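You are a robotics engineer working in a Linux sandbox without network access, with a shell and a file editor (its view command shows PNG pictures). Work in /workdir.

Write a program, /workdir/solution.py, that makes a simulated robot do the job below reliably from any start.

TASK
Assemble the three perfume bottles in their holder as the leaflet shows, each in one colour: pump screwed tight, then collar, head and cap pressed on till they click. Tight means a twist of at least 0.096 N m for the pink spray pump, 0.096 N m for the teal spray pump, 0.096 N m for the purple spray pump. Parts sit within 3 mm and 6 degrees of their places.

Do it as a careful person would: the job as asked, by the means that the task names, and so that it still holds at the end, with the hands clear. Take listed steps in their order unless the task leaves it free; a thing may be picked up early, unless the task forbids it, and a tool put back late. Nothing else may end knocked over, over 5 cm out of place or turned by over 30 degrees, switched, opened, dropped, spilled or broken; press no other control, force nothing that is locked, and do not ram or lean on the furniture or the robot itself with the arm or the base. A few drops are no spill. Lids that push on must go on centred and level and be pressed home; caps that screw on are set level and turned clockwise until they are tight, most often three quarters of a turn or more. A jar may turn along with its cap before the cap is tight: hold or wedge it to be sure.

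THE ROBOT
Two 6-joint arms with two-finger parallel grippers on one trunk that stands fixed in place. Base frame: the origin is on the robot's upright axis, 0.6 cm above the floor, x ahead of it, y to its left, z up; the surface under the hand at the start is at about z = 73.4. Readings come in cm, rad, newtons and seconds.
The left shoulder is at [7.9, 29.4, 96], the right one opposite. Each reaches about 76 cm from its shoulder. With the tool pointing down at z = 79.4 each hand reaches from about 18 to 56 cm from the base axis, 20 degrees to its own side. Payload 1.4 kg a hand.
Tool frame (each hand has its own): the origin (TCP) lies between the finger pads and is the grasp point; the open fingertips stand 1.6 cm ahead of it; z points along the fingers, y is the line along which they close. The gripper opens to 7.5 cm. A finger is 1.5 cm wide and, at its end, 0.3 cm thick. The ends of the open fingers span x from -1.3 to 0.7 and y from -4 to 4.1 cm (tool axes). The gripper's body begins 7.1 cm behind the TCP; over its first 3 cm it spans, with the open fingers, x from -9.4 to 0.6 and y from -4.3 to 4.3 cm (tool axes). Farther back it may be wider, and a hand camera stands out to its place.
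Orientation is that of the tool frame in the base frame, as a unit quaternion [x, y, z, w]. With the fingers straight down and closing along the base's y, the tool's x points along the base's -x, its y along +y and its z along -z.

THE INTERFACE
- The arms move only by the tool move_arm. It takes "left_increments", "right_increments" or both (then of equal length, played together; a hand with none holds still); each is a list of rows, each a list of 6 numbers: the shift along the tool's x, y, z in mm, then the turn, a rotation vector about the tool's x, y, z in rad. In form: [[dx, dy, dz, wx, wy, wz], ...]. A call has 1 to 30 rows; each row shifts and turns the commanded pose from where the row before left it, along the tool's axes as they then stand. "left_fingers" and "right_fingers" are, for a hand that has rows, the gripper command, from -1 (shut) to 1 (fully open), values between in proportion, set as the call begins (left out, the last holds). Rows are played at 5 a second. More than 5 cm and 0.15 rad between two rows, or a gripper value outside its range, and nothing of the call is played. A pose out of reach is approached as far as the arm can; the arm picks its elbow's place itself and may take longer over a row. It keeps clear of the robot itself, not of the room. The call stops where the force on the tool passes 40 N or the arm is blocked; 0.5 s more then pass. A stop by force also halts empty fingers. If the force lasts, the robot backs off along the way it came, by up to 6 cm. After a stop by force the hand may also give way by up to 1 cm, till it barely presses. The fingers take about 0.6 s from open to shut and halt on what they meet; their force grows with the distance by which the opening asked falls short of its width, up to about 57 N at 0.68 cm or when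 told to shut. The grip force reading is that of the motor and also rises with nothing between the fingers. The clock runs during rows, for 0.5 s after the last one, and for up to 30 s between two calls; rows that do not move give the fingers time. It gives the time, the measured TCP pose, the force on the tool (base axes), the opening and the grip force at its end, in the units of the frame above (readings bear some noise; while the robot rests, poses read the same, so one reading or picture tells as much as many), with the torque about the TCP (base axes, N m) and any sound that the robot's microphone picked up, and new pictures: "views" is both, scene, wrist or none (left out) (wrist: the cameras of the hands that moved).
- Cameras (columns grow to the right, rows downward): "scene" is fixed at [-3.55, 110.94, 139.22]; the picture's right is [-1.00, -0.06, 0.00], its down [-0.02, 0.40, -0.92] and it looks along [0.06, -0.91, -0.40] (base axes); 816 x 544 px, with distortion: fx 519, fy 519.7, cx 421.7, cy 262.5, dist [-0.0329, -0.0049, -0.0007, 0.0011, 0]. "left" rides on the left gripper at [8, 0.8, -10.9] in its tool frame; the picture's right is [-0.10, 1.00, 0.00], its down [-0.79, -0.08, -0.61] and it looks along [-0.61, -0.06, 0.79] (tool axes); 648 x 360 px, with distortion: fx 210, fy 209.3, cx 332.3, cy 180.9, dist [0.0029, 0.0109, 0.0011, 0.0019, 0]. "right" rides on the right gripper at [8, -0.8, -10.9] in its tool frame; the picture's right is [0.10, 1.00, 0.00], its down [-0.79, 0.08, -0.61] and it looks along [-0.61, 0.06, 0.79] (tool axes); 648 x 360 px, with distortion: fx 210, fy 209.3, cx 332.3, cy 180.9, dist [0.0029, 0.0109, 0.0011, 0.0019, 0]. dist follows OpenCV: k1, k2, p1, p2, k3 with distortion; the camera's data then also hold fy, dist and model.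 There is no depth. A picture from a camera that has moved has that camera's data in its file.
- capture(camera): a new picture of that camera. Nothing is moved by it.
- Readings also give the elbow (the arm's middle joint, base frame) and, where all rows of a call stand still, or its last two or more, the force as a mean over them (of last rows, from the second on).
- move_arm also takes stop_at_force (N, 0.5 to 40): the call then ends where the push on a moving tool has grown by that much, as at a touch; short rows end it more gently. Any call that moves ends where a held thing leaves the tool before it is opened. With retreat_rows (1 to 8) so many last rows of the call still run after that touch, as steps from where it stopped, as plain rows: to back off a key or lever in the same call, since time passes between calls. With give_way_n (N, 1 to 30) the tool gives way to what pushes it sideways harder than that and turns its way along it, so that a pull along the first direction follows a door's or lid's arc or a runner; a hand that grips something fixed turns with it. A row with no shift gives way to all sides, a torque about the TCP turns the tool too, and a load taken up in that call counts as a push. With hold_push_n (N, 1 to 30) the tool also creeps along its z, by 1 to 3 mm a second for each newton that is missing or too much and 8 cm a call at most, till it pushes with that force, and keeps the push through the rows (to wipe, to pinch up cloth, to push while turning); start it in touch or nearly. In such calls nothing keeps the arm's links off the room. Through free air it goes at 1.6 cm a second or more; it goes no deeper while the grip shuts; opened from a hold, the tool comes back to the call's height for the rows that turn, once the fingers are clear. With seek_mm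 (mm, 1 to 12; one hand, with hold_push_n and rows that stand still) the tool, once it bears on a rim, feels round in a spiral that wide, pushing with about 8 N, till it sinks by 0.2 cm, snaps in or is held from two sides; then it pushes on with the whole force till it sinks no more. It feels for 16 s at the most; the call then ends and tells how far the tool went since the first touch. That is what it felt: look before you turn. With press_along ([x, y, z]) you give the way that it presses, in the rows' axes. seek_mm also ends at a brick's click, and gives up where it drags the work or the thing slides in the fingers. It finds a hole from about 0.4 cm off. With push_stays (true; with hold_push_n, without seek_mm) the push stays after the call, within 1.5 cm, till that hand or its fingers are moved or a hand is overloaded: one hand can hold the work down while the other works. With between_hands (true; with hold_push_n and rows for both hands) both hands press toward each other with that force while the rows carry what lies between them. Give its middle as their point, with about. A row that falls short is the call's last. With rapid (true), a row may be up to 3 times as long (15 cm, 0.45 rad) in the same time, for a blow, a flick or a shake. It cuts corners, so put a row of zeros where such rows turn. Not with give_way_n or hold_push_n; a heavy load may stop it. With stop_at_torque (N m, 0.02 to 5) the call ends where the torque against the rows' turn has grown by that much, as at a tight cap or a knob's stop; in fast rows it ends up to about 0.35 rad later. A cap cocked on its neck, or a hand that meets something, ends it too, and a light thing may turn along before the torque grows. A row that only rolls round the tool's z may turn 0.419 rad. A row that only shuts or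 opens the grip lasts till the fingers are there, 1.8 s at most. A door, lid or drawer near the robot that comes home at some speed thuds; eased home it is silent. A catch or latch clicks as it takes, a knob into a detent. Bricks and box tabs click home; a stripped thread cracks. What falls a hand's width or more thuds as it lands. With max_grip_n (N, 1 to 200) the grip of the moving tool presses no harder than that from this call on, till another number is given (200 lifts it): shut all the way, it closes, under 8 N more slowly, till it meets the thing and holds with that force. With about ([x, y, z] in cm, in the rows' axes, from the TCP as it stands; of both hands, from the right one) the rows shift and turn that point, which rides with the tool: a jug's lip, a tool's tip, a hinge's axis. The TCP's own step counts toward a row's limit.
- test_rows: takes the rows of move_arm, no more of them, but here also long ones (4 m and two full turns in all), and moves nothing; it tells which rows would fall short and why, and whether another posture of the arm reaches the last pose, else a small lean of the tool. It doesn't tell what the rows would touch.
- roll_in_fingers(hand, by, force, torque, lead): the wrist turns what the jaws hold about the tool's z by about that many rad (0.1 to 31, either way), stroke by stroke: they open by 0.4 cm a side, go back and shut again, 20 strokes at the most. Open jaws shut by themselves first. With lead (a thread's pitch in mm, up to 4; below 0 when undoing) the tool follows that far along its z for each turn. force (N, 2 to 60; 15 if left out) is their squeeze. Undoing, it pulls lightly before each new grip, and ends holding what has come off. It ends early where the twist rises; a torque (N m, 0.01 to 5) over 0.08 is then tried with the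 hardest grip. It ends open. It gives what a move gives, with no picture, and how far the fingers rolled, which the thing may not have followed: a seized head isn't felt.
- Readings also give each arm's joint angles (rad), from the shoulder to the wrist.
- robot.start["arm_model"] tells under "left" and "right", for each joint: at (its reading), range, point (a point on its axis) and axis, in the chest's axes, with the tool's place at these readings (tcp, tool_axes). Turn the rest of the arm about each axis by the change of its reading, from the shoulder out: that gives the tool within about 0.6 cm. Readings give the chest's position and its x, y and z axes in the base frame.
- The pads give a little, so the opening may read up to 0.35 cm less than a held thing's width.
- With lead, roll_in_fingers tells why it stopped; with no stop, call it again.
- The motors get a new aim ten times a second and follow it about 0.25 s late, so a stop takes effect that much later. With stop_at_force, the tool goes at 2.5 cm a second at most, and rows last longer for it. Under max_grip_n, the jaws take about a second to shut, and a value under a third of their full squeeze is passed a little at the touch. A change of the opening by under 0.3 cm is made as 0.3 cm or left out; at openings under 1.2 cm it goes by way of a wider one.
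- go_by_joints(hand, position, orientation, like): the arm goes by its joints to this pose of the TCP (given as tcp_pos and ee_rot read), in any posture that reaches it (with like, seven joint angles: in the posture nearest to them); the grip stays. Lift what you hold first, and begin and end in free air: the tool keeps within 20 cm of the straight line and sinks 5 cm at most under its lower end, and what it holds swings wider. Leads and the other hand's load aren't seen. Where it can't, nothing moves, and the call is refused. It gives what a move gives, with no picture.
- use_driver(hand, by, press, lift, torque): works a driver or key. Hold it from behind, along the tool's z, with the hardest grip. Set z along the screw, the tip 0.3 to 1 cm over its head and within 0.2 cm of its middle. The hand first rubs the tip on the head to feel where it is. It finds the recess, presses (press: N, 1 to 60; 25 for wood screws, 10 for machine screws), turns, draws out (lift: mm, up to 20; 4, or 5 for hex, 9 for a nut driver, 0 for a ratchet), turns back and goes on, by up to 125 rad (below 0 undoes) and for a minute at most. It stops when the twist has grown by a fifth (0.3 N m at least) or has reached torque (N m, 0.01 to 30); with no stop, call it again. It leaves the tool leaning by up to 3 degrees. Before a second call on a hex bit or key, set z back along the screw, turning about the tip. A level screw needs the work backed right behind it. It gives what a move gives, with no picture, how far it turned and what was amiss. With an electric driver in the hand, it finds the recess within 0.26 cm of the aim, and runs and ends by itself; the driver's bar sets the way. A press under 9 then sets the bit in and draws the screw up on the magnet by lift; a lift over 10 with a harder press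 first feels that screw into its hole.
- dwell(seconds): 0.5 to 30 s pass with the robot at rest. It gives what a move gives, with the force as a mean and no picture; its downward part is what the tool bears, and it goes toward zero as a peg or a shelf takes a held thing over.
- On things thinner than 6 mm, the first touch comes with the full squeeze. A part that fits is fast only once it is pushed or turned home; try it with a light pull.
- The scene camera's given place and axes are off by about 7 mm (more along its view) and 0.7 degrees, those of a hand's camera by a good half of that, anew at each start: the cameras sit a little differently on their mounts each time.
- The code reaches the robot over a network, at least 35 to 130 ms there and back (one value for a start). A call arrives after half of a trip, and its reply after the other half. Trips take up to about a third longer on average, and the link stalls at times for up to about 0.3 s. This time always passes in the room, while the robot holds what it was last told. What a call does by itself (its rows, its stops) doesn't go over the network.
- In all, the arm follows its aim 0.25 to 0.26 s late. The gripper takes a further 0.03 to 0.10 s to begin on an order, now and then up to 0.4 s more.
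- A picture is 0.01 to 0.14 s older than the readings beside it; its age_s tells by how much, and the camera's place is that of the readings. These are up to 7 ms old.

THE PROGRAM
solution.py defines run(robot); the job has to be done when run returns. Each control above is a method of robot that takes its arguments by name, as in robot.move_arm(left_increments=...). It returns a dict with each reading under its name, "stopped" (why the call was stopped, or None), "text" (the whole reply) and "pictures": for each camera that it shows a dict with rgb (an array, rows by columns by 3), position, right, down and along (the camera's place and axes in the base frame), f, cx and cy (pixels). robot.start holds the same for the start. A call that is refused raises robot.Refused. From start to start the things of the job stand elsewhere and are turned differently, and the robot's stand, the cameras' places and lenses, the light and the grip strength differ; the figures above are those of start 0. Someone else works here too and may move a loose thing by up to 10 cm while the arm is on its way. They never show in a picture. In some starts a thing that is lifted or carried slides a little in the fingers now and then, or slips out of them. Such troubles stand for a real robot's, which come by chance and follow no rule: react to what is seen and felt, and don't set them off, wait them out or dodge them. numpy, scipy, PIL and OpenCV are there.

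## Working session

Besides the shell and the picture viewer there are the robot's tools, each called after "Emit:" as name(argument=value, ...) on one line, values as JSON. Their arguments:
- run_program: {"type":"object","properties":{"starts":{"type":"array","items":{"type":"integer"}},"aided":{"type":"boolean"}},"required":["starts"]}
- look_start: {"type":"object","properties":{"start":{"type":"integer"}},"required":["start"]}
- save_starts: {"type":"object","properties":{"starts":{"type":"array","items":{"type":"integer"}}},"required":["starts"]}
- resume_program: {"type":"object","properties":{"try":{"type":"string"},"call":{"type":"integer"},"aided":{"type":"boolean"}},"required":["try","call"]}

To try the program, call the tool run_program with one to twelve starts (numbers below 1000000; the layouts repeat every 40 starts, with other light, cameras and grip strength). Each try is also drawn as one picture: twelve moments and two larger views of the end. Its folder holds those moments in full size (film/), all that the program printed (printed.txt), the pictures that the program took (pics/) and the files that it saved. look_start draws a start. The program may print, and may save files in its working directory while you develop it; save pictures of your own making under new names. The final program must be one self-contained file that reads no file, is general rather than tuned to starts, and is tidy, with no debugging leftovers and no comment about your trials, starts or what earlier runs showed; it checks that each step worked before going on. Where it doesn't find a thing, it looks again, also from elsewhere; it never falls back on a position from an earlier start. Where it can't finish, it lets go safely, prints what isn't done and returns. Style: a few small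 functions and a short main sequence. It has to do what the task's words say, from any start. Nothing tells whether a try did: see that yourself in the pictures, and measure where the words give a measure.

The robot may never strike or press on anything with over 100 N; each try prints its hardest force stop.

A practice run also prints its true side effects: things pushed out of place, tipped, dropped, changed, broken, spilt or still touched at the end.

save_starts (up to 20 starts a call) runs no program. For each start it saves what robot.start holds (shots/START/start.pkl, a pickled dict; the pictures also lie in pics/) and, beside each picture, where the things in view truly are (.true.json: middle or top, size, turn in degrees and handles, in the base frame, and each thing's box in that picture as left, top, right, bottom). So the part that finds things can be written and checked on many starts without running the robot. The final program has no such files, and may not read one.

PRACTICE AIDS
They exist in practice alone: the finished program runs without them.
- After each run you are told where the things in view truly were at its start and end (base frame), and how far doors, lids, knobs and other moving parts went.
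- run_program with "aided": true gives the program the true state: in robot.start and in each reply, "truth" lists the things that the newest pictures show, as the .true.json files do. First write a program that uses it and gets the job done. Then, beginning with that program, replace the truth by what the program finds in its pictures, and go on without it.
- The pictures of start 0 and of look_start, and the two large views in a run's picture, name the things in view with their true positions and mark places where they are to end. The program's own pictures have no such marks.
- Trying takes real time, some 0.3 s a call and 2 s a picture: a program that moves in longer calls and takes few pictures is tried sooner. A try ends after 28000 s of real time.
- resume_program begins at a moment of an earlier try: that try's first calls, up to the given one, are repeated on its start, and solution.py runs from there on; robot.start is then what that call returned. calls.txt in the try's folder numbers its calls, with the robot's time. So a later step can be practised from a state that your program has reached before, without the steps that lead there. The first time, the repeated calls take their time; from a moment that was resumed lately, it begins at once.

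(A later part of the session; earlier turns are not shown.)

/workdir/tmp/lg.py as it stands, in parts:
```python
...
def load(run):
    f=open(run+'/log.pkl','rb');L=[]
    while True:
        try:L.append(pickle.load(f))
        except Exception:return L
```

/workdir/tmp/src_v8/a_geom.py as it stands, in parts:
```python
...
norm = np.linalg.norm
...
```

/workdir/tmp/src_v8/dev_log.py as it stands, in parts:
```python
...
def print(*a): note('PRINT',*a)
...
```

Emit:
run_program(starts=[100,92,96,97,40,41,63,45,69,66])

```text
start 100: the program ran to its end; ended at 1810 s after 1415 calls; force stops 0; side effects: none; picture: runs/037_start100/film.png
truly, at the start (base frame, cm): pink perfume bottle middle [36.5, 3.7, 77.0], turned -37.0 degrees; teal perfume bottle middle [24.9, 10.7, 77.0], turned 159.0 degrees; purple perfume bottle middle [47.0, -25.1, 77.0], turned 25.0 degrees; pink spray pump middle [21.8, -2.6, 75.0], turned 171.0 degrees; pink bottle collar middle [27.2, -18.6, 74.8], turned 163.0 degrees; pink spray head middle [25.1, -36.2, 74.6], turned -71.0 degrees; pink bottle cap middle [49.1, 16.1, 75.7], turned -14.0 degrees; teal spray pump middle [18.3, -22.5, 74.9], turned -168.0 degrees; teal bottle collar middle [27.7, -25.9, 74.8], turned -161.0 degrees; teal spray head middle [46.6, -42.2, 74.6], turned 8.0 degrees; teal bottle cap middle [18.8, 2.6, 75.7], turned -121.0 degrees; purple spray pump middle [41.6, -16.0, 75.0], turned -117.0 degrees; purple bottle collar middle [35.1, -41.3, 74.8], turned -68.0 degrees; purple spray head middle [26.2, -13.0, 74.6], turned -97.0 degrees; purple bottle cap middle [47.1, 5.5, 75.7], turned -142.0 degrees; pink gift box lid flap middle [39.3, 28.5, 74.1], turned to 0.0 degrees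 (shut 90.0, open 0.0)
truly, at the end (base frame, cm): pink perfume bottle middle [36.7, -7.5, 77.6], turned -100.0 degrees; teal perfume bottle middle [35.4, -15.9, 77.6], turned 81.0 degrees; purple perfume bottle middle [34.0, -24.2, 77.6], turned 80.0 degrees; pink bottle collar middle [36.7, -7.5, 80.6], turned 127.0 degrees; pink bottle cap middle [36.7, -7.5, 81.8], turned -42.0 degrees; teal spray pump middle [35.4, -15.9, 78.8], turned -155.0 degrees; teal bottle collar middle [35.4, -15.9, 80.6], turned 99.0 degrees; teal spray head middle [35.4, -15.9, 82.2], turned 56.0 degrees; teal bottle cap middle [35.4, -15.9, 81.8], turned 25.0 degrees; purple spray pump middle [34.0, -24.2, 78.8], turned 145.0 degrees; purple bottle collar middle [34.0, -24.2, 80.6], turned -2.0 degrees; purple spray head middle [34.0, -24.2, 82.2], turned -143.0 degrees; purple bottle cap middle [34.0, -24.2, 81.8], turned -166.0 degrees; pink gift box right lid wing middle [30.9, 38.0, 74.1], turned to 0.0 degrees (shut 90.0, open 0.0); pink gift box right back ear middle [31.2, 47.5, 74.1], turned to 0.0 degrees (shut 90.0, open 0.0); pink gift box lid middle [40.6, 36.8, 74.1], turned to -0.0 degrees (shut 90.0, open 0.0)
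truly, parts that move: pink gift box lid flap turns from 90 (shut) to 0 (open) degrees: 0 at the start, 0 to 0 on the way, 0 at the end; pink gift box right lid wing turns from 90 (shut) to 0 (open) degrees: 0 at the start, 0 to 0 on the way, 0 at the end; pink gift box right back ear turns from 90 (shut) to 0 (open) degrees: 0 at the start, 0 to 0 on the way, 0 at the end; pink gift box lid turns from 90 (shut) to 0 (open) degrees: -0 at the start, -0 to -0 on the way, -0 at the end; pink gift box back wall turns from 90 (shut) to 0 (open) degrees: -0 at the start, -0 to -0 on the way, -0 at the end; pink gift box left lid wing turns from 90 (shut) to 0 (open) degrees: 0 at the start, 0 to 0 on the way, 0 at the end

start 92: the program ran to its end; ended at 1902 s after 1547 calls; force stops 0; side effects: none; picture: runs/037_start92/film.png
truly, at the start (base frame, cm): pink perfume bottle middle [58.1, 12.2, 77.3], turned -125.0 degrees; teal perfume bottle middle [58.1, -24.3, 77.3], turned 27.0 degrees; purple perfume bottle middle [57.1, -2.5, 77.3], turned -30.0 degrees; pink spray pump middle [34.7, -34.3, 75.3], turned 96.0 degrees; pink bottle collar middle [25.8, -23.6, 75.1], turned -165.0 degrees; pink spray head middle [60.0, -16.1, 74.9], turned 122.0 degrees; pink bottle cap middle [34.9, 9.7, 76.0], turned 177.0 degrees; teal spray pump middle [29.2, -2.2, 75.3], turned -96.0 degrees; teal bottle collar middle [49.1, -36.5, 75.1], turned -100.0 degrees; teal spray head middle [29.2, -19.2, 74.9], turned -151.0 degrees; teal bottle cap middle [41.0, -1.9, 76.0], turned -10.0 degrees; purple spray pump middle [37.0, -16.7, 75.3], turned -108.0 degrees; purple bottle collar middle [52.5, -9.2, 75.1], turned 113.0 degrees; purple spray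 head middle [27.1, -9.7, 74.9], turned 27.0 degrees; purple bottle cap middle [47.8, 21.8, 76.0], turned 27.0 degrees; pink gift box lid flap middle [44.5, 35.8, 74.4], turned to 0.0 degrees (shut 90.0, open 0.0)
truly, at the end (base frame, cm): pink perfume bottle middle [46.9, -0.2, 77.9], turned -92.0 degrees; teal perfume bottle middle [46.8, -8.6, 77.9], turned 88.0 degrees; purple perfume bottle middle [46.6, -17.2, 77.9], turned -92.0 degrees; pink bottle collar middle [46.9, -0.2, 80.9], turned 145.0 degrees; pink bottle cap middle [46.9, -0.2, 82.1], turned 162.0 degrees; teal bottle collar middle [46.8, -8.6, 80.9], turned -73.0 degrees; teal bottle cap middle [46.8, -8.6, 82.1], turned 17.0 degrees; purple bottle collar middle [46.6, -17.2, 80.9], turned 118.0 degrees; purple bottle cap middle [46.6, -17.2, 82.1], turned -11.0 degrees; pink gift box right lid wing middle [35.0, 44.1, 74.4], turned to 0.0 degrees (shut 90.0, open 0.0); pink gift box right back ear middle [34.0, 53.5, 74.4], turned to 0.0 degrees (shut 90.0, open 0.0); pink gift box lid middle [44.7, 44.2, 74.4], turned to -0.0 degrees (shut 90.0, open 0.0); pink gift box lid flap middle [44.5, 35.8, 74.4], turned to 0.0 degrees (shut 90.0, open 0.0); pink gift box back wall middle [44.9, 53.1, 74.4], turned to -0.0 degrees (shut 90.0, open 0.0); pink gift box right side middle [34.1, 62.8, 74.4], turned to -0.0 degrees (shut 90.0, open 0.0); pink gift box middle [45.0, 62.6, 74.4], turned 179.0 degrees
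truly, parts that move: pink gift box lid flap turns from 90 (shut) to 0 (open) degrees: 0 at the start, 0 to 0 on the way, 0 at the end; pink gift box right lid wing turns from 90 (shut) to 0 (open) degrees: 0 at the start, 0 to 0 on the way, 0 at the end; pink gift box right back ear turns from 90 (shut) to 0 (open) degrees: 0 at the start, 0 to 0 on the way, 0 at the end; pink gift box lid turns from 90 (shut) to 0 (open) degrees: -0 at the start, -0 to -0 on the way, -0 at the end; pink gift box back wall turns from 90 (shut) to 0 (open) degrees: -0 at the start, -0 to -0 on the way, -0 at the end; pink gift box right side turns from 90 (shut) to 0 (open) degrees: -0 at the start, -0 to -0 on the way, -0 at the end; pink gift box left lid wing turns from 90 (shut) to 0 (open) degrees: 0 at the start, 0 to 0 on the way, 0 at the end

start 96: the program ran to its end; ended at 2043 s after 1579 calls; force stops 0; side effects: none; picture: runs/037_start96/film.png
truly, at the start (base frame, cm): pink perfume bottle middle [34.5, -10.3, 77.2], turned 134.0 degrees; teal perfume bottle middle [52.8, 31.6, 77.2], turned 79.0 degrees; purple perfume bottle middle [33.7, 21.2, 77.2], turned 168.0 degrees; pink spray pump middle [56.6, -4.2, 75.2], turned 105.0 degrees; pink bottle collar middle [63.1, -5.1, 75.0], turned 156.0 degrees; pink spray head middle [65.0, -12.6, 74.8], turned 164.0 degrees; pink bottle cap middle [44.1, -4.5, 75.9], turned -6.0 degrees; teal spray pump middle [42.4, 16.7, 75.2], turned -126.0 degrees; teal bottle collar middle [60.6, 3.7, 75.0], turned 154.0 degrees; teal spray head middle [42.0, 6.2, 74.8], turned -166.0 degrees; teal bottle cap middle [26.9, 6.2, 75.9], turned 4.0 degrees; purple spray pump middle [62.2, -27.3, 75.2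], turned 145.0 degrees; purple bottle collar middle [44.0, -17.7, 75.0], turned 168.0 degrees; purple spray head middle [55.9, -12.9, 74.8], turned 13.0 degrees; purple bottle cap middle [60.1, 9.8, 75.9], turned 122.0 degrees; pink gift box lid flap middle [42.5, 41.6, 74.3], turned to 0.0 degrees (shut 90.0, open 0.0)
truly, at the end (base frame, cm): pink perfume bottle middle [48.4, 6.1, 77.8], turned -86.0 degrees; teal perfume bottle middle [49.1, -2.4, 77.8], turned 94.0 degrees; purple perfume bottle middle [49.8, -10.9, 77.8], turned 94.0 degrees; teal bottle collar middle [49.1, -2.4, 80.8], turned 173.0 degrees; teal bottle cap middle [49.1, -2.4, 82.0], turned -28.0 degrees; purple bottle collar middle [49.8, -10.9, 80.8], turned 94.0 degrees; purple bottle cap middle [49.8, -10.9, 82.0], turned 104.0 degrees; pink gift box right lid wing middle [32.1, 48.9, 74.3], turned to 0.0 degrees (shut 90.0, open 0.0); pink gift box lid flap middle [42.5, 41.6, 74.3], turned to 0.0 degrees (shut 90.0, open 0.0); pink gift box right back ear middle [30.2, 58.2, 74.3], turned to 0.0 degrees (shut 90.0, open 0.0); pink gift box lid middle [41.8, 50.0, 74.3], turned to -0.0 degrees (shut 90.0, open 0.0); pink gift box back wall middle [41.1, 58.9, 74.3], turned to -0.0 degrees (shut 90.0, open 0.0); pink gift box right side middle [29.4, 67.4, 74.3], turned to -0.0 degrees (shut 90.0, open 0.0); pink gift box left lid wing middle [51.5, 50.5, 74.3], turned to 0.0 degrees (shut 90.0, open 0.0); pink gift box middle [40.3, 68.3, 74.3], turned -175.0 degrees; pink gift box left back ear middle [51.9, 59.9, 74.3], turned to 0.0 degrees (shut 90.0, open 0.0)
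truly, parts that move: pink gift box lid flap turns from 90 (shut) to 0 (open) degrees: 0 at the start, 0 to 0 on the way, 0 at the end; pink gift box right lid wing turns from 90 (shut) to 0 (open) degrees: 0 at the start, 0 to 0 on the way, 0 at the end; pink gift box right back ear turns from 90 (shut) to 0 (open) degrees: 0 at the start, 0 to 0 on the way, 0 at the end; pink gift box lid turns from 90 (shut) to 0 (open) degrees: -0 at the start, -0 to -0 on the way, -0 at the end; pink gift box back wall turns from 90 (shut) to 0 (open) degrees: -0 at the start, -0 to -0 on the way, -0 at the end; pink gift box right side turns from 90 (shut) to 0 (open) degrees: -0 at the start, -0 to -0 on the way, -0 at the end; pink gift box left lid wing turns from 90 (shut) to 0 (open) degrees: 0 at the start, 0 to 0 on the way, 0 at the end; pink gift box left back ear turns from 90 (shut) to 0 (open) degrees: 0 at the start, 0 to 0 on the way, 0 at the end

start 97: the program ran to its end; ended at 1919 s after 1561 calls; force stops 1, the hardest at 40 N; side effects: none; picture: runs/037_start97/film.png
truly, at the start (base frame, cm): pink perfume bottle middle [38.6, 16.6, 76.9], turned -76.0 degrees; teal perfume bottle middle [38.9, -12.5, 76.9], turned 101.0 degrees; purple perfume bottle middle [38.8, 8.4, 76.9], turned -162.0 degrees; pink spray pump middle [41.3, -31.8, 74.8], turned -37.0 degrees; pink bottle collar middle [25.1, -36.9, 74.6], turned -22.0 degrees; pink spray head middle [46.2, 10.8, 74.4], turned -64.0 degrees; pink bottle cap middle [61.4, 8.3, 75.6], turned -48.0 degrees; teal spray pump middle [52.8, -24.6, 74.8], turned 77.0 degrees; teal bottle collar middle [37.2, -41.4, 74.6], turned -111.0 degrees; teal spray head middle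 [54.9, -30.7, 74.4], turned 96.0 degrees; teal bottle cap middle [47.3, 1.1, 75.6], turned 123.0 degrees; purple spray pump middle [26.9, -31.0, 74.8], turned 159.0 degrees; purple bottle collar middle [30.8, -16.7, 74.6], turned 179.0 degrees; purple spray head middle [56.2, 2.0, 74.4], turned -157.0 degrees; purple bottle cap middle [34.2, -0.9, 75.6], turned -67.0 degrees; pink gift box right lid wing middle [45.8, 35.8, 73.9], turned to 0.0 degrees (shut 90.0, open 0.0)
truly, at the end (base frame, cm): pink perfume bottle middle [48.7, -10.0, 77.5], turned -104.0 degrees; teal perfume bottle middle [46.8, -18.3, 77.5], turned 77.0 degrees; purple perfume bottle middle [44.9, -26.5, 77.5], turned 77.0 degrees; pink bottle collar middle [48.7, -10.0, 80.4], turned 65.0 degrees; pink bottle cap middle [48.7, -10.0, 81.7], turned -64.0 degrees; teal spray pump middle [46.8, -18.3, 78.6], turned 115.0 degrees; teal bottle collar middle [46.8, -18.3, 80.4], turned -30.0 degrees; teal spray head middle [46.8, -18.3, 82.0], turned 107.0 degrees; teal bottle cap middle [46.8, -18.3, 81.7], turned 102.0 degrees; purple spray pump middle [44.9, -26.5, 78.6], turned 145.0 degrees; purple bottle collar middle [44.9, -26.5, 80.4], turned 152.0 degrees; purple spray head middle [44.9, -26.5, 82.0], turned 171.0 degrees; purple bottle cap middle [44.9, -26.5, 81.7], turned -107.0 degrees; pink gift box right lid wing middle [45.8, 35.8, 73.9], turned to 0.0 degrees (shut 90.0, open 0.0); pink gift box right back ear middle [46.8, 45.2, 73.9], turned to 0.0 degrees (shut 90.0, open 0.0); pink gift box right side middle [48.8, 54.2, 73.9], turned to -0.0 degrees (shut 90.0, open 0.0)
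truly, parts that move: pink gift box right lid wing turns from 90 (shut) to 0 (open) degrees: 0 at the start, 0 to 0 on the way, 0 at the end; pink gift box lid flap turns from 90 (shut) to 0 (open) degrees: 0 at the start, 0 to 0 on the way, 0 at the end; pink gift box right back ear turns from 90 (shut) to 0 (open) degrees: 0 at the start, 0 to 0 on the way, 0 at the end; pink gift box right side turns from 90 (shut) to 0 (open) degrees: -0 at the start, -0 to -0 on the way, -0 at the end

start 40: the program ran to its end; ended at 1913 s after 1564 calls; force stops 0; side effects: none; picture: runs/037_start40/film.png
truly, at the start (base frame, cm): pink perfume bottle middle [49.6, 16.4, 77.5], turned -8.0 degrees; teal perfume bottle middle [50.6, 5.8, 77.5], turned 107.0 degrees; purple perfume bottle middle [38.3, 21.7, 77.5], turned 135.0 degrees; pink spray pump middle [35.6, -5.4, 75.5], turned -61.0 degrees; pink bottle collar middle [66.3, -21.3, 75.3], turned 93.0 degrees; pink spray head middle [46.6, -10.1, 75.1], turned -5.0 degrees; pink bottle cap middle [30.5, 15.0, 76.2], turned 149.0 degrees; teal spray pump middle [46.1, 5.5, 76.7], turned 107.0 degrees; teal bottle collar middle [53.4, -2.9, 75.3], turned -106.0 degrees; teal spray head middle [24.2, 3.8, 75.1], turned 8.0 degrees; teal bottle cap middle [50.3, 41.4, 76.2], turned 147.0 degrees; purple spray pump middle [49.0, 32.0, 75.4], turned 166.0 degrees; purple bottle collar middle [24.7, -21.4, 75.3], turned 54.0 degrees; purple spray head middle [45.2, 25.7, 75.1], turned -81.0 degrees; purple bottle cap middle [23.8, 17.0, 76.2], turned 123.0 degrees; pink gift box right lid wing middle [23.3, 54.9, 74.6], turned to 0.0 degrees (shut 90.0, open 0.0)
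truly, at the end (base frame, cm): pink perfume bottle middle [41.4, 12.8, 78.1], turned -83.0 degrees; teal perfume bottle middle [42.4, 4.3, 78.1], turned 96.0 degrees; purple perfume bottle middle [43.5, -4.1, 78.1], turned 97.0 degrees; pink bottle collar middle [41.4, 12.8, 81.1], turned 93.0 degrees; pink bottle cap middle [41.4, 12.8, 82.3], turned 157.0 degrees; teal bottle collar middle [42.4, 4.3, 81.1], turned -95.0 degrees; teal bottle cap middle [42.4, 4.3, 82.3], turned 87.0 degrees; purple spray pump middle [43.5, -4.1, 79.3], turned -55.0 degrees; purple bottle collar middle [43.5, -4.1, 81.1], turned 155.0 degrees; purple spray head middle [43.5, -4.1, 82.7], turned -118.0 degrees; purple bottle cap middle [43.5, -4.1, 82.3], turned 88.0 degrees; pink gift box lid flap middle [34.0, 48.0, 74.6], turned to 0.0 degrees (shut 90.0, open 0.0); pink gift box right lid wing middle [23.3, 54.9, 74.6], turned to 0.0 degrees (shut 90.0, open 0.0); pink gift box lid middle [32.9, 56.4, 74.6], turned to -0.0 degrees (shut 90.0, open 0.0); pink gift box left lid wing middle [42.6, 57.3, 74.6], turned to 0.0 degrees (shut 90.0, open 0.0); pink gift box right back ear middle [21.0, 64.0, 74.6], turned to 0.0 degrees (shut 90.0, open 0.0)
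truly, parts that move: pink gift box right lid wing turns from 90 (shut) to 0 (open) degrees: 0 at the start, 0 to 0 on the way, 0 at the end; pink gift box lid flap turns from 90 (shut) to 0 (open) degrees: 0 at the start, 0 to 0 on the way, 0 at the end; pink gift box left lid wing turns from 90 (shut) to 0 (open) degrees: 0 at the start, 0 to 0 on the way, 0 at the end; pink gift box lid turns from 90 (shut) to 0 (open) degrees: -0 at the start, -0 to -0 on the way, -0 at the end; pink gift box right back ear turns from 90 (shut) to 0 (open) degrees: 0 at the start, 0 to 0 on the way, 0 at the end; pink gift box back wall turns from 90 (shut) to 0 (open) degrees: -0 at the start, -0 to -0 on the way, -0 at the end; pink gift box left back ear turns from 90 (shut) to 0 (open) degrees: 0 at the start, 0 to 0 on the way, 0 at the end

start 41: the program ran to its end; ended at 2013 s after 1624 calls; force stops 0; side effects: none; picture: runs/037_start41/film.png
truly, at the start (base frame, cm): pink perfume bottle middle [53.8, 21.8, 76.3], turned 174.0 degrees; teal perfume bottle middle [29.7, 21.9, 76.3], turned -37.0 degrees; purple perfume bottle middle [38.9, 26.5, 76.3], turned -129.0 degrees; pink spray pump middle [53.0, 4.2, 74.3], turned -116.0 degrees; pink bottle collar middle [26.0, -4.9, 74.1], turned 66.0 degrees; pink spray head middle [39.1, -10.9, 73.9], turned 2.0 degrees; pink bottle cap middle [39.1, 12.5, 75.0], turned -26.0 degrees; teal spray pump middle [28.0, 12.0, 74.3], turned 19.0 degrees; teal bottle collar middle [30.4, -25.1, 74.1], turned 6.0 degrees; teal spray head middle [45.4, 16.8, 73.9], turned 99.0 degrees; teal bottle cap middle [39.9, 19.5, 75.0], turned -143.0 degrees; purple spray pump middle [43.9, 9.1, 75.4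], turned 138.0 degrees; purple bottle collar middle [53.1, -6.3, 74.1], turned -4.0 degrees; purple spray head middle [48.0, 24.3, 73.9], turned 134.0 degrees; purple bottle cap middle [36.1, -1.8, 75.0], turned 105.0 degrees; pink gift box lid flap middle [44.6, 46.6, 73.4], turned to 0.0 degrees (shut 90.0, open 0.0)
truly, at the end (base frame, cm): pink perfume bottle middle [45.2, 10.6, 76.9], turned 86.0 degrees; teal perfume bottle middle [44.7, 2.1, 76.9], turned -95.0 degrees; purple perfume bottle middle [44.1, -6.3, 76.9], turned -94.0 degrees; pink bottle collar middle [45.2, 10.6, 79.9], turned 108.0 degrees; pink bottle cap middle [45.2, 10.6, 81.1], turned -38.0 degrees; teal bottle collar middle [44.7, 2.1, 79.9], turned 15.0 degrees; teal bottle cap middle [44.7, 2.1, 81.1], turned -154.0 degrees; purple spray pump middle [44.1, -6.3, 78.1], turned 94.0 degrees; purple bottle collar middle [44.1, -6.3, 79.9], turned -34.0 degrees; purple spray head middle [44.1, -6.3, 81.5], turned 102.0 degrees; purple bottle cap middle [44.1, -6.3, 81.1], turned 54.0 degrees; pink gift box right lid wing middle [35.4, 55.4, 73.4], turned to 0.0 degrees (shut 90.0, open 0.0); pink gift box lid flap middle [44.6, 46.6, 73.4], turned to 0.0 degrees (shut 90.0, open 0.0); pink gift box lid middle [45.1, 55.0, 73.4], turned to -0.0 degrees (shut 90.0, open 0.0); pink blusher middle [33.9, -63.3, 73.6], turned -94.0 degrees; pink gift box right back ear middle [34.8, 64.8, 73.4], turned to 0.0 degrees (shut 90.0, open 0.0)
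truly, parts that move: pink gift box lid flap turns from 90 (shut) to 0 (open) degrees: 0 at the start, 0 to 0 on the way, 0 at the end; pink gift box right lid wing turns from 90 (shut) to 0 (open) degrees: 0 at the start, 0 to 0 on the way, 0 at the end; pink gift box lid turns from 90 (shut) to 0 (open) degrees: -0 at the start, -0 to -0 on the way, -0 at the end; pink gift box right back ear turns from 90 (shut) to 0 (open) degrees: 0 at the start, 0 to 0 on the way, 0 at the end

start 63: the program ran to its end; ended at 2349 s after 1819 calls; force stops 0; side effects: none; picture: runs/037_start63/film.png
truly, at the start (base frame, cm): pink perfume bottle middle [42.7, 2.4, 77.0], turned -18.0 degrees; teal perfume bottle middle [45.4, 18.9, 77.0], turned 162.0 degrees; purple perfume bottle middle [46.7, -8.5, 77.0], turned -9.0 degrees; pink spray pump middle [53.9, -4.2, 75.7], turned -78.0 degrees; pink bottle collar middle [47.1, -24.0, 74.7], turned 87.0 degrees; pink spray head middle [30.5, 24.1, 74.5], turned -138.0 degrees; pink bottle cap middle [31.4, 2.1, 75.7], turned 150.0 degrees; teal spray pump middle [49.6, 1.1, 74.8], turned -143.0 degrees; teal bottle collar middle [59.0, 9.6, 74.7], turned 25.0 degrees; teal spray head middle [37.3, 6.6, 74.5], turned -26.0 degrees; teal bottle cap middle [39.7, 35.6, 75.7], turned 43.0 degrees; purple spray pump middle [67.7, -19.8, 74.9], turned 109.0 degrees; purple bottle collar middle [65.8, -0.8, 74.7], turned -56.0 degrees; purple spray head middle [55.2, -12.7, 74.5], turned 134.0 degrees; purple bottle cap middle [22.0, 26.0, 75.7], turned -67.0 degrees; pink gift box lid flap middle [27.7, 39.6, 74.0], turned to 0.0 degrees (shut 90.0, open 0.0)
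truly, at the end (base frame, cm): pink perfume bottle middle [49.6, 11.0, 77.6], turned 122.0 degrees; teal perfume bottle middle [54.2, 3.8, 77.6], turned 123.0 degrees; purple perfume bottle middle [58.7, -3.3, 77.6], turned -57.0 degrees; pink bottle cap middle [49.6, 11.0, 81.8], turned 173.0 degrees; teal bottle collar middle [54.2, 3.8, 80.5], turned 44.0 degrees; teal bottle cap middle [54.2, 3.8, 81.8], turned 3.0 degrees; purple spray pump middle [58.7, -3.3, 78.7], turned -167.0 degrees; purple bottle collar middle [58.7, -3.3, 80.5], turned -66.0 degrees; purple spray head middle [58.8, -3.4, 82.1], turned 141.0 degrees; purple bottle cap middle [58.7, -3.3, 81.8], turned -167.0 degrees; pink gift box lid flap middle [27.7, 39.6, 74.0], turned to 0.0 degrees (shut 90.0, open 0.0); pink gift box lid middle [23.1, 46.7, 74.0], turned to -0.0 degrees (shut 90.0, open 0.0); pink gift box left lid wing middle [31.5, 51.7, 74.0], turned to 0.0 degrees (shut 90.0, open 0.0); pink gift box back wall middle [18.3, 54.2, 74.0], turned to -0.0 degrees (shut 90.0, open 0.0); pink gift box left back ear middle [27.4, 60.2, 74.0], turned to 0.0 degrees (shut 90.0, open 0.0); pink gift box middle [13.2, 62.1, 74.0], turned -147.0 degrees
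truly, parts that move: pink gift box lid flap turns from 90 (shut) to 0 (open) degrees: 0 at the start, 0 to 0 on the way, 0 at the end; pink gift box lid turns from 90 (shut) to 0 (open) degrees: -0 at the start, -0 to -0 on the way, -0 at the end; pink gift box left lid wing turns from 90 (shut) to 0 (open) degrees: 0 at the start, 0 to 0 on the way, 0 at the end; pink gift box back wall turns from 90 (shut) to 0 (open) degrees: -0 at the start, -0 to -0 on the way, -0 at the end; pink gift box left back ear turns from 90 (shut) to 0 (open) degrees: 0 at the start, 0 to 0 on the way, 0 at the end

start 45: the program ran to its end; ended at 1842 s after 1475 calls; force stops 0; side effects: none; picture: runs/037_start45/film.png
truly, at the start (base frame, cm): pink perfume bottle middle [46.5, 1.1, 76.5], turned 133.0 degrees; teal perfume bottle middle [25.8, -3.1, 76.5], turned 55.0 degrees; purple perfume bottle middle [51.5, -24.6, 76.5], turned 89.0 degrees; pink spray pump middle [36.2, -30.0, 74.5], turned 131.0 degrees; pink bottle collar middle [23.7, -27.8, 74.3], turned -166.0 degrees; pink spray head middle [57.1, -5.1, 74.1], turned -97.0 degrees; pink bottle cap middle [57.6, 1.1, 75.2], turned 96.0 degrees; teal spray pump middle [25.5, -11.2, 74.4], turned 159.0 degrees; teal bottle collar middle [29.4, -42.0, 74.3], turned 174.0 degrees; teal spray head middle [35.3, -23.2, 74.1], turned 109.0 degrees; teal bottle cap middle [38.5, 15.2, 75.2], turned 59.0 degrees; purple spray pump middle [43.0, -46.5, 74.5], turned 171.0 degrees; purple bottle collar middle [53.5, -42.5, 74.3], turned 76.0 degrees; purple spray head middle [23.6, -19.3, 74.1], turned -25.0 degrees; purple bottle cap middle [33.4, -3.6, 75.2], turned -43.0 degrees; pink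 gift box lid flap middle [46.7, 26.9, 73.6], turned to 0.0 degrees (shut 90.0, open 0.0)
truly, at the end (base frame, cm): pink perfume bottle middle [44.1, -9.0, 77.1], turned 80.0 degrees; teal perfume bottle middle [42.7, -17.4, 77.1], turned 80.0 degrees; purple perfume bottle middle [41.3, -25.8, 77.1], turned 80.0 degrees; pink bottle collar middle [44.1, -9.0, 80.1], turned -106.0 degrees; pink bottle cap middle [44.1, -9.0, 81.3], turned 84.0 degrees; teal spray pump middle [42.7, -17.4, 78.3], turned -175.0 degrees; teal bottle collar middle [42.7, -17.4, 80.1], turned -135.0 degrees; teal spray head middle [42.7, -17.4, 81.7], turned 50.0 degrees; teal bottle cap middle [42.7, -17.4, 81.3], turned 23.0 degrees; purple spray pump middle [41.3, -25.8, 78.3], turned 128.0 degrees; purple bottle collar middle [41.3, -25.8, 80.1], turned 87.0 degrees; purple spray head middle [41.3, -25.8, 81.7], turned -88.0 degrees; purple bottle cap middle [41.3, -25.8, 81.3], turned -79.0 degrees; pink gift box right back ear middle [38.7, 45.9, 73.6], turned to 0.0 degrees (shut 90.0, open 0.0); pink gift box right lid wing middle [38.4, 36.5, 73.6], turned to 0.0 degrees (shut 90.0, open 0.0); pink gift box lid middle [48.1, 35.3, 73.6], turned to -0.0 degrees (shut 90.0, open 0.0)
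truly, parts that move: pink gift box lid flap turns from 90 (shut) to 0 (open) degrees: 0 at the start, 0 to 0 on the way, 0 at the end; pink gift box right lid wing turns from 90 (shut) to 0 (open) degrees: 0 at the start, 0 to 0 on the way, 0 at the end; pink gift box right back ear turns from 90 (shut) to 0 (open) degrees: 0 at the start, 0 to 0 on the way, 0 at the end; pink gift box lid turns from 90 (shut) to 0 (open) degrees: -0 at the start, -0 to -0 on the way, -0 at the end

start 69: the program ran to its end; ended at 1771 s after 1431 calls; force stops 0; side effects: none; picture: runs/037_start69/film.png
truly, at the start (base frame, cm): pink perfume bottle middle [37.2, 23.6, 77.9], turned -147.0 degrees; teal perfume bottle middle [35.6, 10.9, 77.9], turned 154.0 degrees; purple perfume bottle middle [28.0, 1.6, 77.9], turned -26.0 degrees; pink spray pump middle [26.2, 10.0, 75.9], turned -77.0 degrees; pink bottle collar middle [32.0, -5.9, 75.7], turned -90.0 degrees; pink spray head middle [45.2, 16.0, 75.5], turned 44.0 degrees; pink bottle cap middle [30.1, 20.3, 76.6], turned -65.0 degrees; teal spray pump middle [24.1, -14.3, 75.8], turned -180.0 degrees; teal bottle collar middle [52.2, -20.7, 75.7], turned 134.0 degrees; teal spray head middle [51.5, -4.4, 75.5], turned 172.0 degrees; teal bottle cap middle [50.3, 5.9, 76.6], turned -170.0 degrees; purple spray pump middle [43.2, -30.8, 75.9], turned -10.0 degrees; purple bottle collar middle [52.6, -13.0, 75.7], turned -166.0 degrees; purple spray head middle [42.7, 19.9, 75.5], turned -71.0 degrees; purple bottle cap middle [34.7, 3.7, 76.6], turned 65.0 degrees; pink gift box lid flap middle [44.2, 41.5, 75.0], turned to 0.0 degrees (shut 90.0, open 0.0)
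truly, at the end (base frame, cm): pink perfume bottle middle [42.5, 5.5, 78.5], turned -99.0 degrees; teal perfume bottle middle [41.4, -3.0, 78.5], turned 82.0 degrees; purple perfume bottle middle [40.4, -11.3, 78.5], turned -97.0 degrees; pink bottle collar middle [42.5, 5.5, 81.5], turned -75.0 degrees; pink bottle cap middle [42.5, 5.5, 82.7], turned -78.0 degrees; teal bottle collar middle [41.4, -3.0, 81.5], turned 173.0 degrees; teal bottle cap middle [41.4, -3.0, 82.7], turned 172.0 degrees; purple spray pump middle [40.4, -11.3, 79.7], turned 143.0 degrees; purple bottle collar middle [40.4, -11.3, 81.5], turned -152.0 degrees; purple spray head middle [40.4, -11.3, 83.1], turned -104.0 degrees; purple bottle cap middle [40.4, -11.3, 82.7], turned 13.0 degrees; pink gift box right lid wing middle [35.6, 50.8, 75.0], turned to 0.0 degrees (shut 90.0, open 0.0); pink gift box lid flap middle [44.2, 41.5, 75.0], turned to 0.0 degrees (shut 90.0, open 0.0); pink gift box lid middle [45.3, 49.9, 75.0], turned to -0.0 degrees (shut 90.0, open 0.0); pink gift box right back ear middle [35.7, 60.3, 75.0], turned to 0.0 degrees (shut 90.0, open 0.0); pink gift box back wall middle [46.5, 58.7, 75.0], turned to -0.0 degrees (shut 90.0, open 0.0)
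truly, parts that move: pink gift box lid flap turns from 90 (shut) to 0 (open) degrees: 0 at the start, 0 to 0 on the way, 0 at the end; pink gift box right lid wing turns from 90 (shut) to 0 (open) degrees: 0 at the start, 0 to 0 on the way, 0 at the end; pink gift box lid turns from 90 (shut) to 0 (open) degrees: -0 at the start, -0 to -0 on the way, -0 at the end; pink gift box right back ear turns from 90 (shut) to 0 (open) degrees: 0 at the start, 0 to 0 on the way, 0 at the end; pink gift box back wall turns from 90 (shut) to 0 (open) degrees: -0 at the start, -0 to -0 on the way, -0 at the end

start 66: the program ran to its end; ended at 1969 s after 1617 calls; force stops 0; side effects: none; picture: runs/037_start66/film.png
truly, at the start (base frame, cm): pink perfume bottle middle [33.9, 22.9, 76.9], turned -84.0 degrees; teal perfume bottle middle [48.8, 26.5, 76.9], turned 126.0 degrees; purple perfume bottle middle [32.2, 4.9, 76.9], turned -77.0 degrees; pink spray pump middle [21.4, -9.5, 74.9], turned -90.0 degrees; pink bottle collar middle [28.7, -15.4, 74.7], turned -32.0 degrees; pink spray head middle [28.8, 17.8, 74.5], turned -93.0 degrees; pink bottle cap middle [42.6, 16.2, 75.6], turned -175.0 degrees; teal spray pump middle [34.3, 14.8, 74.9], turned 12.0 degrees; teal bottle collar middle [50.0, -34.7, 74.7], turned -21.0 degrees; teal spray head middle [28.6, -32.3, 74.5], turned 158.0 degrees; teal bottle cap middle [46.3, -2.0, 75.6], turned -63.0 degrees; purple spray pump middle [29.5, -4.2, 74.9], turned 23.0 degrees; purple bottle collar middle [28.8, -27.6, 74.7], turned 53.0 degrees; purple spray head middle [44.7, -17.7, 74.5], turned -110.0 degrees; purple bottle cap middle [31.5, 29.7, 75.6], turned -96.0 degrees; perfume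 bottles leaflet middle [63.1, -9.1, 87.1], turned -95.0 degrees
truly, at the end (base frame, cm): teal perfume bottle middle [39.5, -2.7, 77.5], turned 79.0 degrees; purple perfume bottle middle [38.0, -11.0, 77.5], turned -100.0 degrees; teal bottle collar middle [39.5, -2.7, 80.5], turned 42.0 degrees; teal bottle cap middle [39.5, -2.7, 81.7], turned -41.0 degrees; purple bottle collar middle [38.0, -11.0, 80.5], turned 89.0 degrees; purple bottle cap middle [38.0, -11.0, 81.7], turned -119.0 degrees; pink gift box right lid wing middle [36.0, 51.3, 74.0], turned to 0.0 degrees (shut 90.0, open 0.0); pink gift box lid flap middle [44.2, 41.6, 74.0], turned to 0.0 degrees (shut 90.0, open 0.0); pink gift box lid middle [45.7, 49.9, 74.0], turned to -0.0 degrees (shut 90.0, open 0.0); pink gift box right back ear middle [36.5, 60.7, 74.0], turned to 0.0 degrees (shut 90.0, open 0.0); pink blusher middle [21.7, -66.6, 74.2], turned -100.0 degrees; brown bronzer middle [29.6, -68.0, 74.2], turned -100.0 degrees; pink gift box back wall middle [47.2, 58.6, 74.0], turned to -0.0 degrees (shut 90.0, open 0.0); pink gift box left lid wing middle [55.2, 47.9, 74.0], turned to 0.0 degrees (shut 90.0, open 0.0); pink gift box left back ear middle [58.0, 56.9, 74.0], turned to 0.0 degrees (shut 90.0, open 0.0)
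truly, parts that move: pink gift box right lid wing turns from 90 (shut) to 0 (open) degrees: 0 at the start, 0 to 0 on the way, 0 at the end; pink gift box lid flap turns from 90 (shut) to 0 (open) degrees: 0 at the start, 0 to 0 on the way, 0 at the end; pink gift box lid turns from 90 (shut) to 0 (open) degrees: -0 at the start, -0 to -0 on the way, -0 at the end; pink gift box left lid wing turns from 90 (shut) to 0 (open) degrees: 0 at the start, 0 to 0 on the way, 0 at the end; pink gift box right back ear turns from 90 (shut) to 0 (open) degrees: 0 at the start, 0 to 0 on the way, 0 at the end; pink gift box back wall turns from 90 (shut) to 0 (open) degrees: -0 at the start, -0 to -0 on the way, -0 at the end; pink gift box left back ear turns from 90 (shut) to 0 (open) degrees: 0 at the start, 0 to 0 on the way, 0 at the end
```

```bash
cd /workdir/tmp; cat sum.sh; ./sum.sh '037_*' 14
```

```text
#!/bin/bash
for d in /workdir/runs/$1; do echo "== $(basename $d)"; grep -E "PRINT|SEARCH|Error|NONE|END|reach$|press False|REFIT" $d/notes.txt | sed 's/PRINT Trying again, since//; s/T \[.*//; s/was stopped.*hand): //; s/; the commanded.*//' | grep -v -E "END|All three" | cut -c1-130 | head -${2:-12}; done
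== 037_start100
== 037_start40
[352]   REFIT pink pump [0.  0.7] [-0.03 -0.04 -0.09  0.    0.    0.  ]
[1098]  the purple collar isn't where it was.
[1100] SEARCH purple collar
== 037_start41
[1151]  the purple collar isn't where it was.
[1153] SEARCH purple collar
== 037_start45
[113]   REFIT teal bottle [0.3 1. ] [ 0.83 -0.54  0.04 -0.01 -0.02 -0.02]
[248]  the pink pump isn't where it was.
[250] SEARCH pink pump
== 037_start63
[85]   REFIT teal pump [0.1  0.69] [-0.27 -0.15  0.04  0.    0.    0.04]
[274]   REFIT teal bottle [0.02 0.97] [-1.25 -0.72 -0.07 -0.02 -0.03 -0.01]
[286]  the left arm the held thing left the tool
[288] SEARCH teal bottle
[296]  the teal bottle isn't where it was.
[296] SEARCH teal bottle
[1354]  the purple collar isn't where it was.
[1356] SEARCH purple collar
== 037_start66
== 037_start69
== 037_start92
== 037_start96
[298]  the pink pump isn't where it was.
[300] SEARCH pink pump
== 037_start97
[92]   plan purple pump NONE
[92]  there is no room for the jaws.
[92]   plan purple pump NONE
[92]  there is no room for the jaws.
[92]   plan purple pump NONE
[92]  there is no room for the jaws.
[92]   plan purple pump NONE
[92]  there is no room for the jaws.
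[536]   REFIT teal pump [0.   0.96] [ 0.13 -0.15 -0.16 -0.   -0.   -0.  ]
[1018]  the right arm the force on the tool passed its limit at 40 N (the readings are from after the stop)
```

```bash
cd /workdir/tmp; for d in ../runs/037_*; do echo "$(basename $d) snaps $(grep -c "'snap'" $d/notes.txt) tight $(grep 'stroke True' $d/notes.txt | awk '{printf "%s ",$4}') $(grep -E 'All three|Not done' $d/notes.txt) other: $(grep heard $d/notes.txt | grep -v snap | tr '\n' ' ')"; done; cut -c1-170 ../runs/037_start97/notes.txt | sed -n 1,95p
```

```text
037_start100 snaps 9 tight 19.4 19.5 19.4  [1415] PRINT All three bottles are assembled. other: 
037_start40 snaps 9 tight 19.4 19.2 19.2  [1564] PRINT All three bottles are assembled. other: 
037_start41 snaps 9 tight 19.4 19.2 19.4  [1624] PRINT All three bottles are assembled. other: 
037_start45 snaps 9 tight 19.4 19.4 19.4  [1475] PRINT All three bottles are assembled. other: 
037_start63 snaps 9 tight 19.5 20.6 19.4  [1819] PRINT All three bottles are assembled. other: 
037_start66 snaps 9 tight 19.4 19.4 19.4  [1617] PRINT All three bottles are assembled. other: 
037_start69 snaps 9 tight 19.9 19.2 19.4  [1431] PRINT All three bottles are assembled. other: 
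037_start92 snaps 9 tight 19.0 19.2 19.5  [1547] PRINT All three bottles are assembled. other: 
037_start96 snaps 9 tight 20.2 19.9 19.9  [1579] PRINT All three bottles are assembled. other: 
037_start97 snaps 9 tight 19.2 19.4 19.4  [1561] PRINT All three bottles are assembled. other: 
[42]   plan pink pump 2.2 right [30.73 -8.51  1.04] lean 6 rel 96 w 0.3
[59]   picked 0.17 23.9 [ 0.14  0.   -0.05  0.01  0.01 -0.  ]
[85]   lower 0.4 -0.4 -5.1 
[92]   plan purple pump NONE
[92] PRINT Trying again, since there is no room for the jaws.
[92]   plan purple pump NONE
[92] PRINT Trying again, since there is no room for the jaws.
[92]   plan purple pump NONE
[92] PRINT Trying again, since there is no room for the jaws.
[92]   plan purple pump NONE
[92] PRINT Trying again, since there is no room for the jaws.
[92] ADVANCE pink bottle [38.67 16.65  3.1 ] up 1.00 cpu 45
[92]   plan pink bottle 6.1 left seat lean 36 rel 36 w 4.16
[108]   picked 4.17 22.1 [-0.24 -0.04  0.24 -0.    0.   -0.  ]
[157]   lower 0.6 -1.1 -0.2 
[164] ADVANCE teal bottle [ 39.06 -12.53   3.1 ] up 1.00 cpu 48
[164]   plan teal bottle 6.9 right seat lean 6 rel 6 w 4.16
[180]   picked 4.17 21.2 [-0.1   0.03 -0.11 -0.   -0.02  0.  ]
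[217]   lower 1.1 1.0 0.5 
[224] ADVANCE purple bottle [38.84  8.44  3.13] up 1.00 cpu 51
[224]   plan purple bottle 6.6 right seat lean 18 rel 18 w 4.16
[239]   picked 4.17 22.5 [-0.01  0.01 -0.04  0.   -0.01  0.  ]
[271]   lower -0.7 0.0 3.2 
[278] ADVANCE pink pump [30.1  -8.09  1.03] up 0.01 cpu 54
[278]   plan pink pump 5.7 right seat lean -24 rel 66 w 2.06
[293]   picked 2.0 21.7 [ 0.01  0.01  0.04  0.   -0.   -0.01]
[323]   lower 0.4 0.5 32.8 
[352]   lower 3.6 2.2 2.2 
[359] ADVANCE pink pump [48.79 -9.96  7.13] up 1.00 cpu 58
[359]   strokes right 14 18
[465]   stroke True 19.2 [-0.   -0.01  5.26] 
[472] ADVANCE teal pump [ 53.3  -22.92   1.13] up -0.02 cpu 62
[472]   plan teal pump 6.8 right [34.08  7.14  1.23] lean 6 rel 96 w 2.06
[487]   picked 2.0 20.5 [-0.    0.02 -0.23  0.01 -0.    0.01]
[509]   lower -0.1 -0.1 -1.3 
[516] ADVANCE teal pump [34.66  7.75  1.05] up 0.00 cpu 72
[516]   plan teal pump 5.8 left seat lean -24 rel 66 w 2.06
[534]   picked 2.0 22.2 [-0.04 -0.03  0.02  0.01 -0.   -0.01]
[536]   low {'teal pump': (0.0, 0)}
[536]   REFIT teal pump [0.   0.96] [ 0.13 -0.15 -0.16 -0.   -0.   -0.  ]
[567]   lower -1.1 0.2 33.9 
[612]   lower 1.0 -1.6 1.7 
[619] ADVANCE teal pump [ 46.96 -18.2    7.12] up 1.00 cpu 76
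[619]   strokes right 16 6
[715]   stroke True 19.4 [-0.   -0.01  5.15] 
[722] ADVANCE purple pump [ 25.55 -30.41   1.05] up -0.00 cpu 80
[722]   plan purple pump 3.5 right [30.61 -8.46  1.21] lean -6 rel -96 w 2.06
[737]   picked 2.0 21.0 [ 0.01  0.01  0.02  0.    0.   -0.  ]
[757]   lower 0.7 -0.5 -1.6 
[764] ADVANCE purple pump [31.17 -8.9   1.05] up 0.00 cpu 84
[764]   plan purple pump 5.6 right seat lean -24 rel 66 w 2.06
[779]   picked 2.0 21.9 [ 0.09  0.    0.05  0.01 -0.   -0.01]
[806]   lower 0.4 -0.8 32.3 
[840]   lower 4.1 -1.2 0.1 
[847] ADVANCE purple pump [ 45.13 -26.52   7.09] up 1.00 cpu 88
[847]   strokes right 16 0
[946]   stroke True 19.4 [-0.    0.    5.47] 
[953] ADVANCE pink collar [ 25.28 -36.89   0.82] up 1.00 cpu 91
[953]   plan pink collar 6.8 right seat lean 12 rel 12 w 2.8
[968]   picked 2.55 23.1 [-0.07  0.01  0.01  0.   -0.    0.01]
[1011]   lower -0.4 0.7 6.4 
[1012]   wiggle 
[1018]   ! {'stopped': 'stopped in row 2 (right hand): the force on the tool passed its limit at 40 N (the readings are from after the stop); the commanded pose is now th
[1018] PRINT Trying again, since the right arm was stopped: stopped in row 2 (right hand): the force on the tool passed its limit at 40 N (the readings are from after the
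[1020] ADVANCE teal collar [ 37.4  -41.41   0.82] up 1.00 cpu 94
[1020]   plan teal collar 6.9 right seat lean 6 rel 6 w 2.8
[1035]   picked 2.58 21.5 [ 0.02  0.02  0.02  0.   -0.01 -0.  ]
[1069]   lower -0.1 0.4 -0.4 
[1072]   ! {'heard': 'snap'} 
[1073]   press True 21 2.55 
[1079] ADVANCE purple collar [ 30.89 -16.7    0.79] up 1.00 cpu 97
[1079]   plan purple collar 7.0 right seat lean 6 rel 6 w 2.8
[1095]   picked 2.6 22.3 [ 0.05  0.02  0.04  0.   -0.    0.01]
[1128]   lower 0.3 0.1 11.4 
[1159]   lower 0.8 0.4 5.6 
[1160]   wiggle 
[1165]   ! {'heard': 'snap'} 
[1166]   press True 21 2.6 
[1172] ADVANCE pink head [46.16 10.95  0.63] up 1.00 cpu 101
[1172]   plan pink head 6.6 right seat lean 30 rel 30 w 1.36
[1187]   picked 1.3 22.5 [-0.09  0.01 -0.09  0.    0.    0.  ]
[1215]   lower 0.6 0.2 1.6 
[1221]   ! {'heard': 'snap'} 
[1222]   press True 21 1.3 
[1228] ADVANCE teal head [ 55.05 -30.6    0.63] up 1.00 cpu 104
[1228]   plan teal head 6.9 right seat lean 12 rel 12 w 1.36
[1249]   picked 1.3 22.6 [-0.09  0.01 -0.12  0.   -0.    0.  ]
[1275]   lower 0.6 0.1 -0.2 
[1281]   ! {'heard': 'snap'} 
[1282]   press True 21 1.3 
[1288] ADVANCE purple head [56.15  2.17  0.63] up 1.00 cpu 108
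[1288]   plan purple head 6.6 right seat lean 30 rel 30 w 1.36
[1305]   picked 1.3 24.7 [-0.05  0.   -0.12 -0.    0.   -0.  ]
[1341]   lower 1.3 0.2 0.1 
[1348]   ! {'heard': 'snap'} 
```

```bash
cd /workdir/tmp; export OMP_NUM_THREADS=1; python3 - <<'E'
import pickle,numpy as np,glob
f=open('../runs/037_start97/log.pkl','rb')
for n in range(1022):
    _,k,o=pickle.load(f)
    if n>=1008:print(n,len(k.get('right_increments',[])),np.round(o['right_tcp_pos'],2),o['right_ft_force'],o['right_gripper_width'],o.get('heard'),bool(o['stopped']))
# peak forces per run
for d in sorted(glob.glob('../runs/037_*')):
    f=open(d+'/log.pkl','rb');F=[];n=0
    while 1:
        try:_,k,o=pickle.load(f)
        except EOFError:break
        for s in('left','right'):
            if s+'_increments' in k:F.append((round(float(np.linalg.norm(o[s+'_ft_force']))),n,o.get('heard')))
        n+=1
    print(d[-8:],'snap at',[a for a,n,h in F if h],'max',sorted(F,key=lambda x:-x[0])[:4])
E
ls ../runs/037_start66/film | tail -4
```

```text
1008 1 [48.64 -9.52 82.79] [-1.1, -0.9, 2.8] 2.55 None False
1009 1 [48.66 -9.55 82.78] [-0.2, 0.0, 3.1] 2.55 None False
1010 1 [48.64 -9.52 82.78] [0.3, 1.1, 4.4] 2.55 None False
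1011 1 [48.65 -9.53 82.76] [-0.1, -0.5, 4.3] 2.55 None False
1012 8 [48.76 -9.51 82.76] [2.4, 2.1, 5.0] 2.55 None False
1013 2 [48.76 -9.52 82.74] [0.2, 0.5, 3.9] 2.52 None False
1014 2 [48.7  -9.55 82.71] [-1.5, -1.2, 6.1] 2.52 None False
1015 2 [48.69 -9.55 82.67] [1.2, 1.1, 10.0] 2.52 None False
1016 2 [48.67 -9.51 82.61] [0.1, 0.1, 12.0] 2.52 None False
1017 2 [48.66 -9.51 82.54] [-0.7, -0.9, 14.0] 2.52 None False
1018 2 [48.74 -9.66 81.88] [2.6, 0.5, -0.2] 2.52 snap True
1019 3 [48.72 -9.64 81.86] [0.1, 0.2, 0.6] 3.62 None False
1020 6 [48.61 -9.76 89.2 ] [-1.6, -1.2, -2.8] 3.62 None False
1021 14 [ 36.77 -41.48  84.78] [5.7, -2.5, -0.6] 3.62 None False
start100 snap at [6, 10, 11, 14, 18, 13, 18, 13, 15] max [(19, 1177, None), (18, 1178, 'snap'), (18, 1292, 'snap'), (16, 1176, None)]
_start40 snap at [22, 14, 9, 14, 16, 14, 15, 14, 17] max [(22, 1026, 'snap'), (17, 1025, None), (17, 1280, None), (17, 1552, 'snap')]
_start41 snap at [15, 11, 14, 17, 15, 17, 13, 18, 17] max [(18, 1540, 'snap'), (17, 1283, 'snap'), (17, 1404, 'snap'), (17, 1612, 'snap')]
_start45 snap at [13, 16, 12, 18, 20, 17, 17, 14, 14] max [(20, 1242, 'snap'), (19, 1186, None), (18, 1187, 'snap'), (17, 1241, None)]
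_start63 snap at [14, 16, 16, 16, 18, 20, 14, 17, 15] max [(20, 1602, 'snap'), (18, 1548, 'snap'), (18, 1601, None), (17, 1735, 'snap')]
_start66 snap at [11, 10, 14, 19, 15, 16, 16, 18, 15] max [(19, 1266, 'snap'), (18, 1530, 'snap'), (16, 1383, 'snap'), (16, 1452, 'snap')]
_start69 snap at [10, 18, 18, 20, 14, 17, 18, 18, 20] max [(20, 1074, None), (20, 1075, 'snap'), (20, 1419, 'snap'), (18, 964, 'snap')]
_start92 snap at [14, 12, 17, 17, 17, 15, 19, 17, 15] max [(19, 1393, 'snap'), (17, 1124, 'snap'), (17, 1200, 'snap'), (17, 1260, 'snap')]
_start96 snap at [13, 12, 15, 19, 15, 17, 19, 19, 18] max [(19, 1228, 'snap'), (19, 1432, 'snap'), (19, 1505, 'snap'), (18, 1567, 'snap')]
_start97 snap at [3, 11, 11, 14, 16, 19, 15, 17, 15] max [(19, 1348, 'snap'), (17, 1485, 'snap'), (16, 1281, 'snap'), (16, 1347, None)]
08_1112s.png
09_1368s.png
10_1681s.png
11_1969s.png
```

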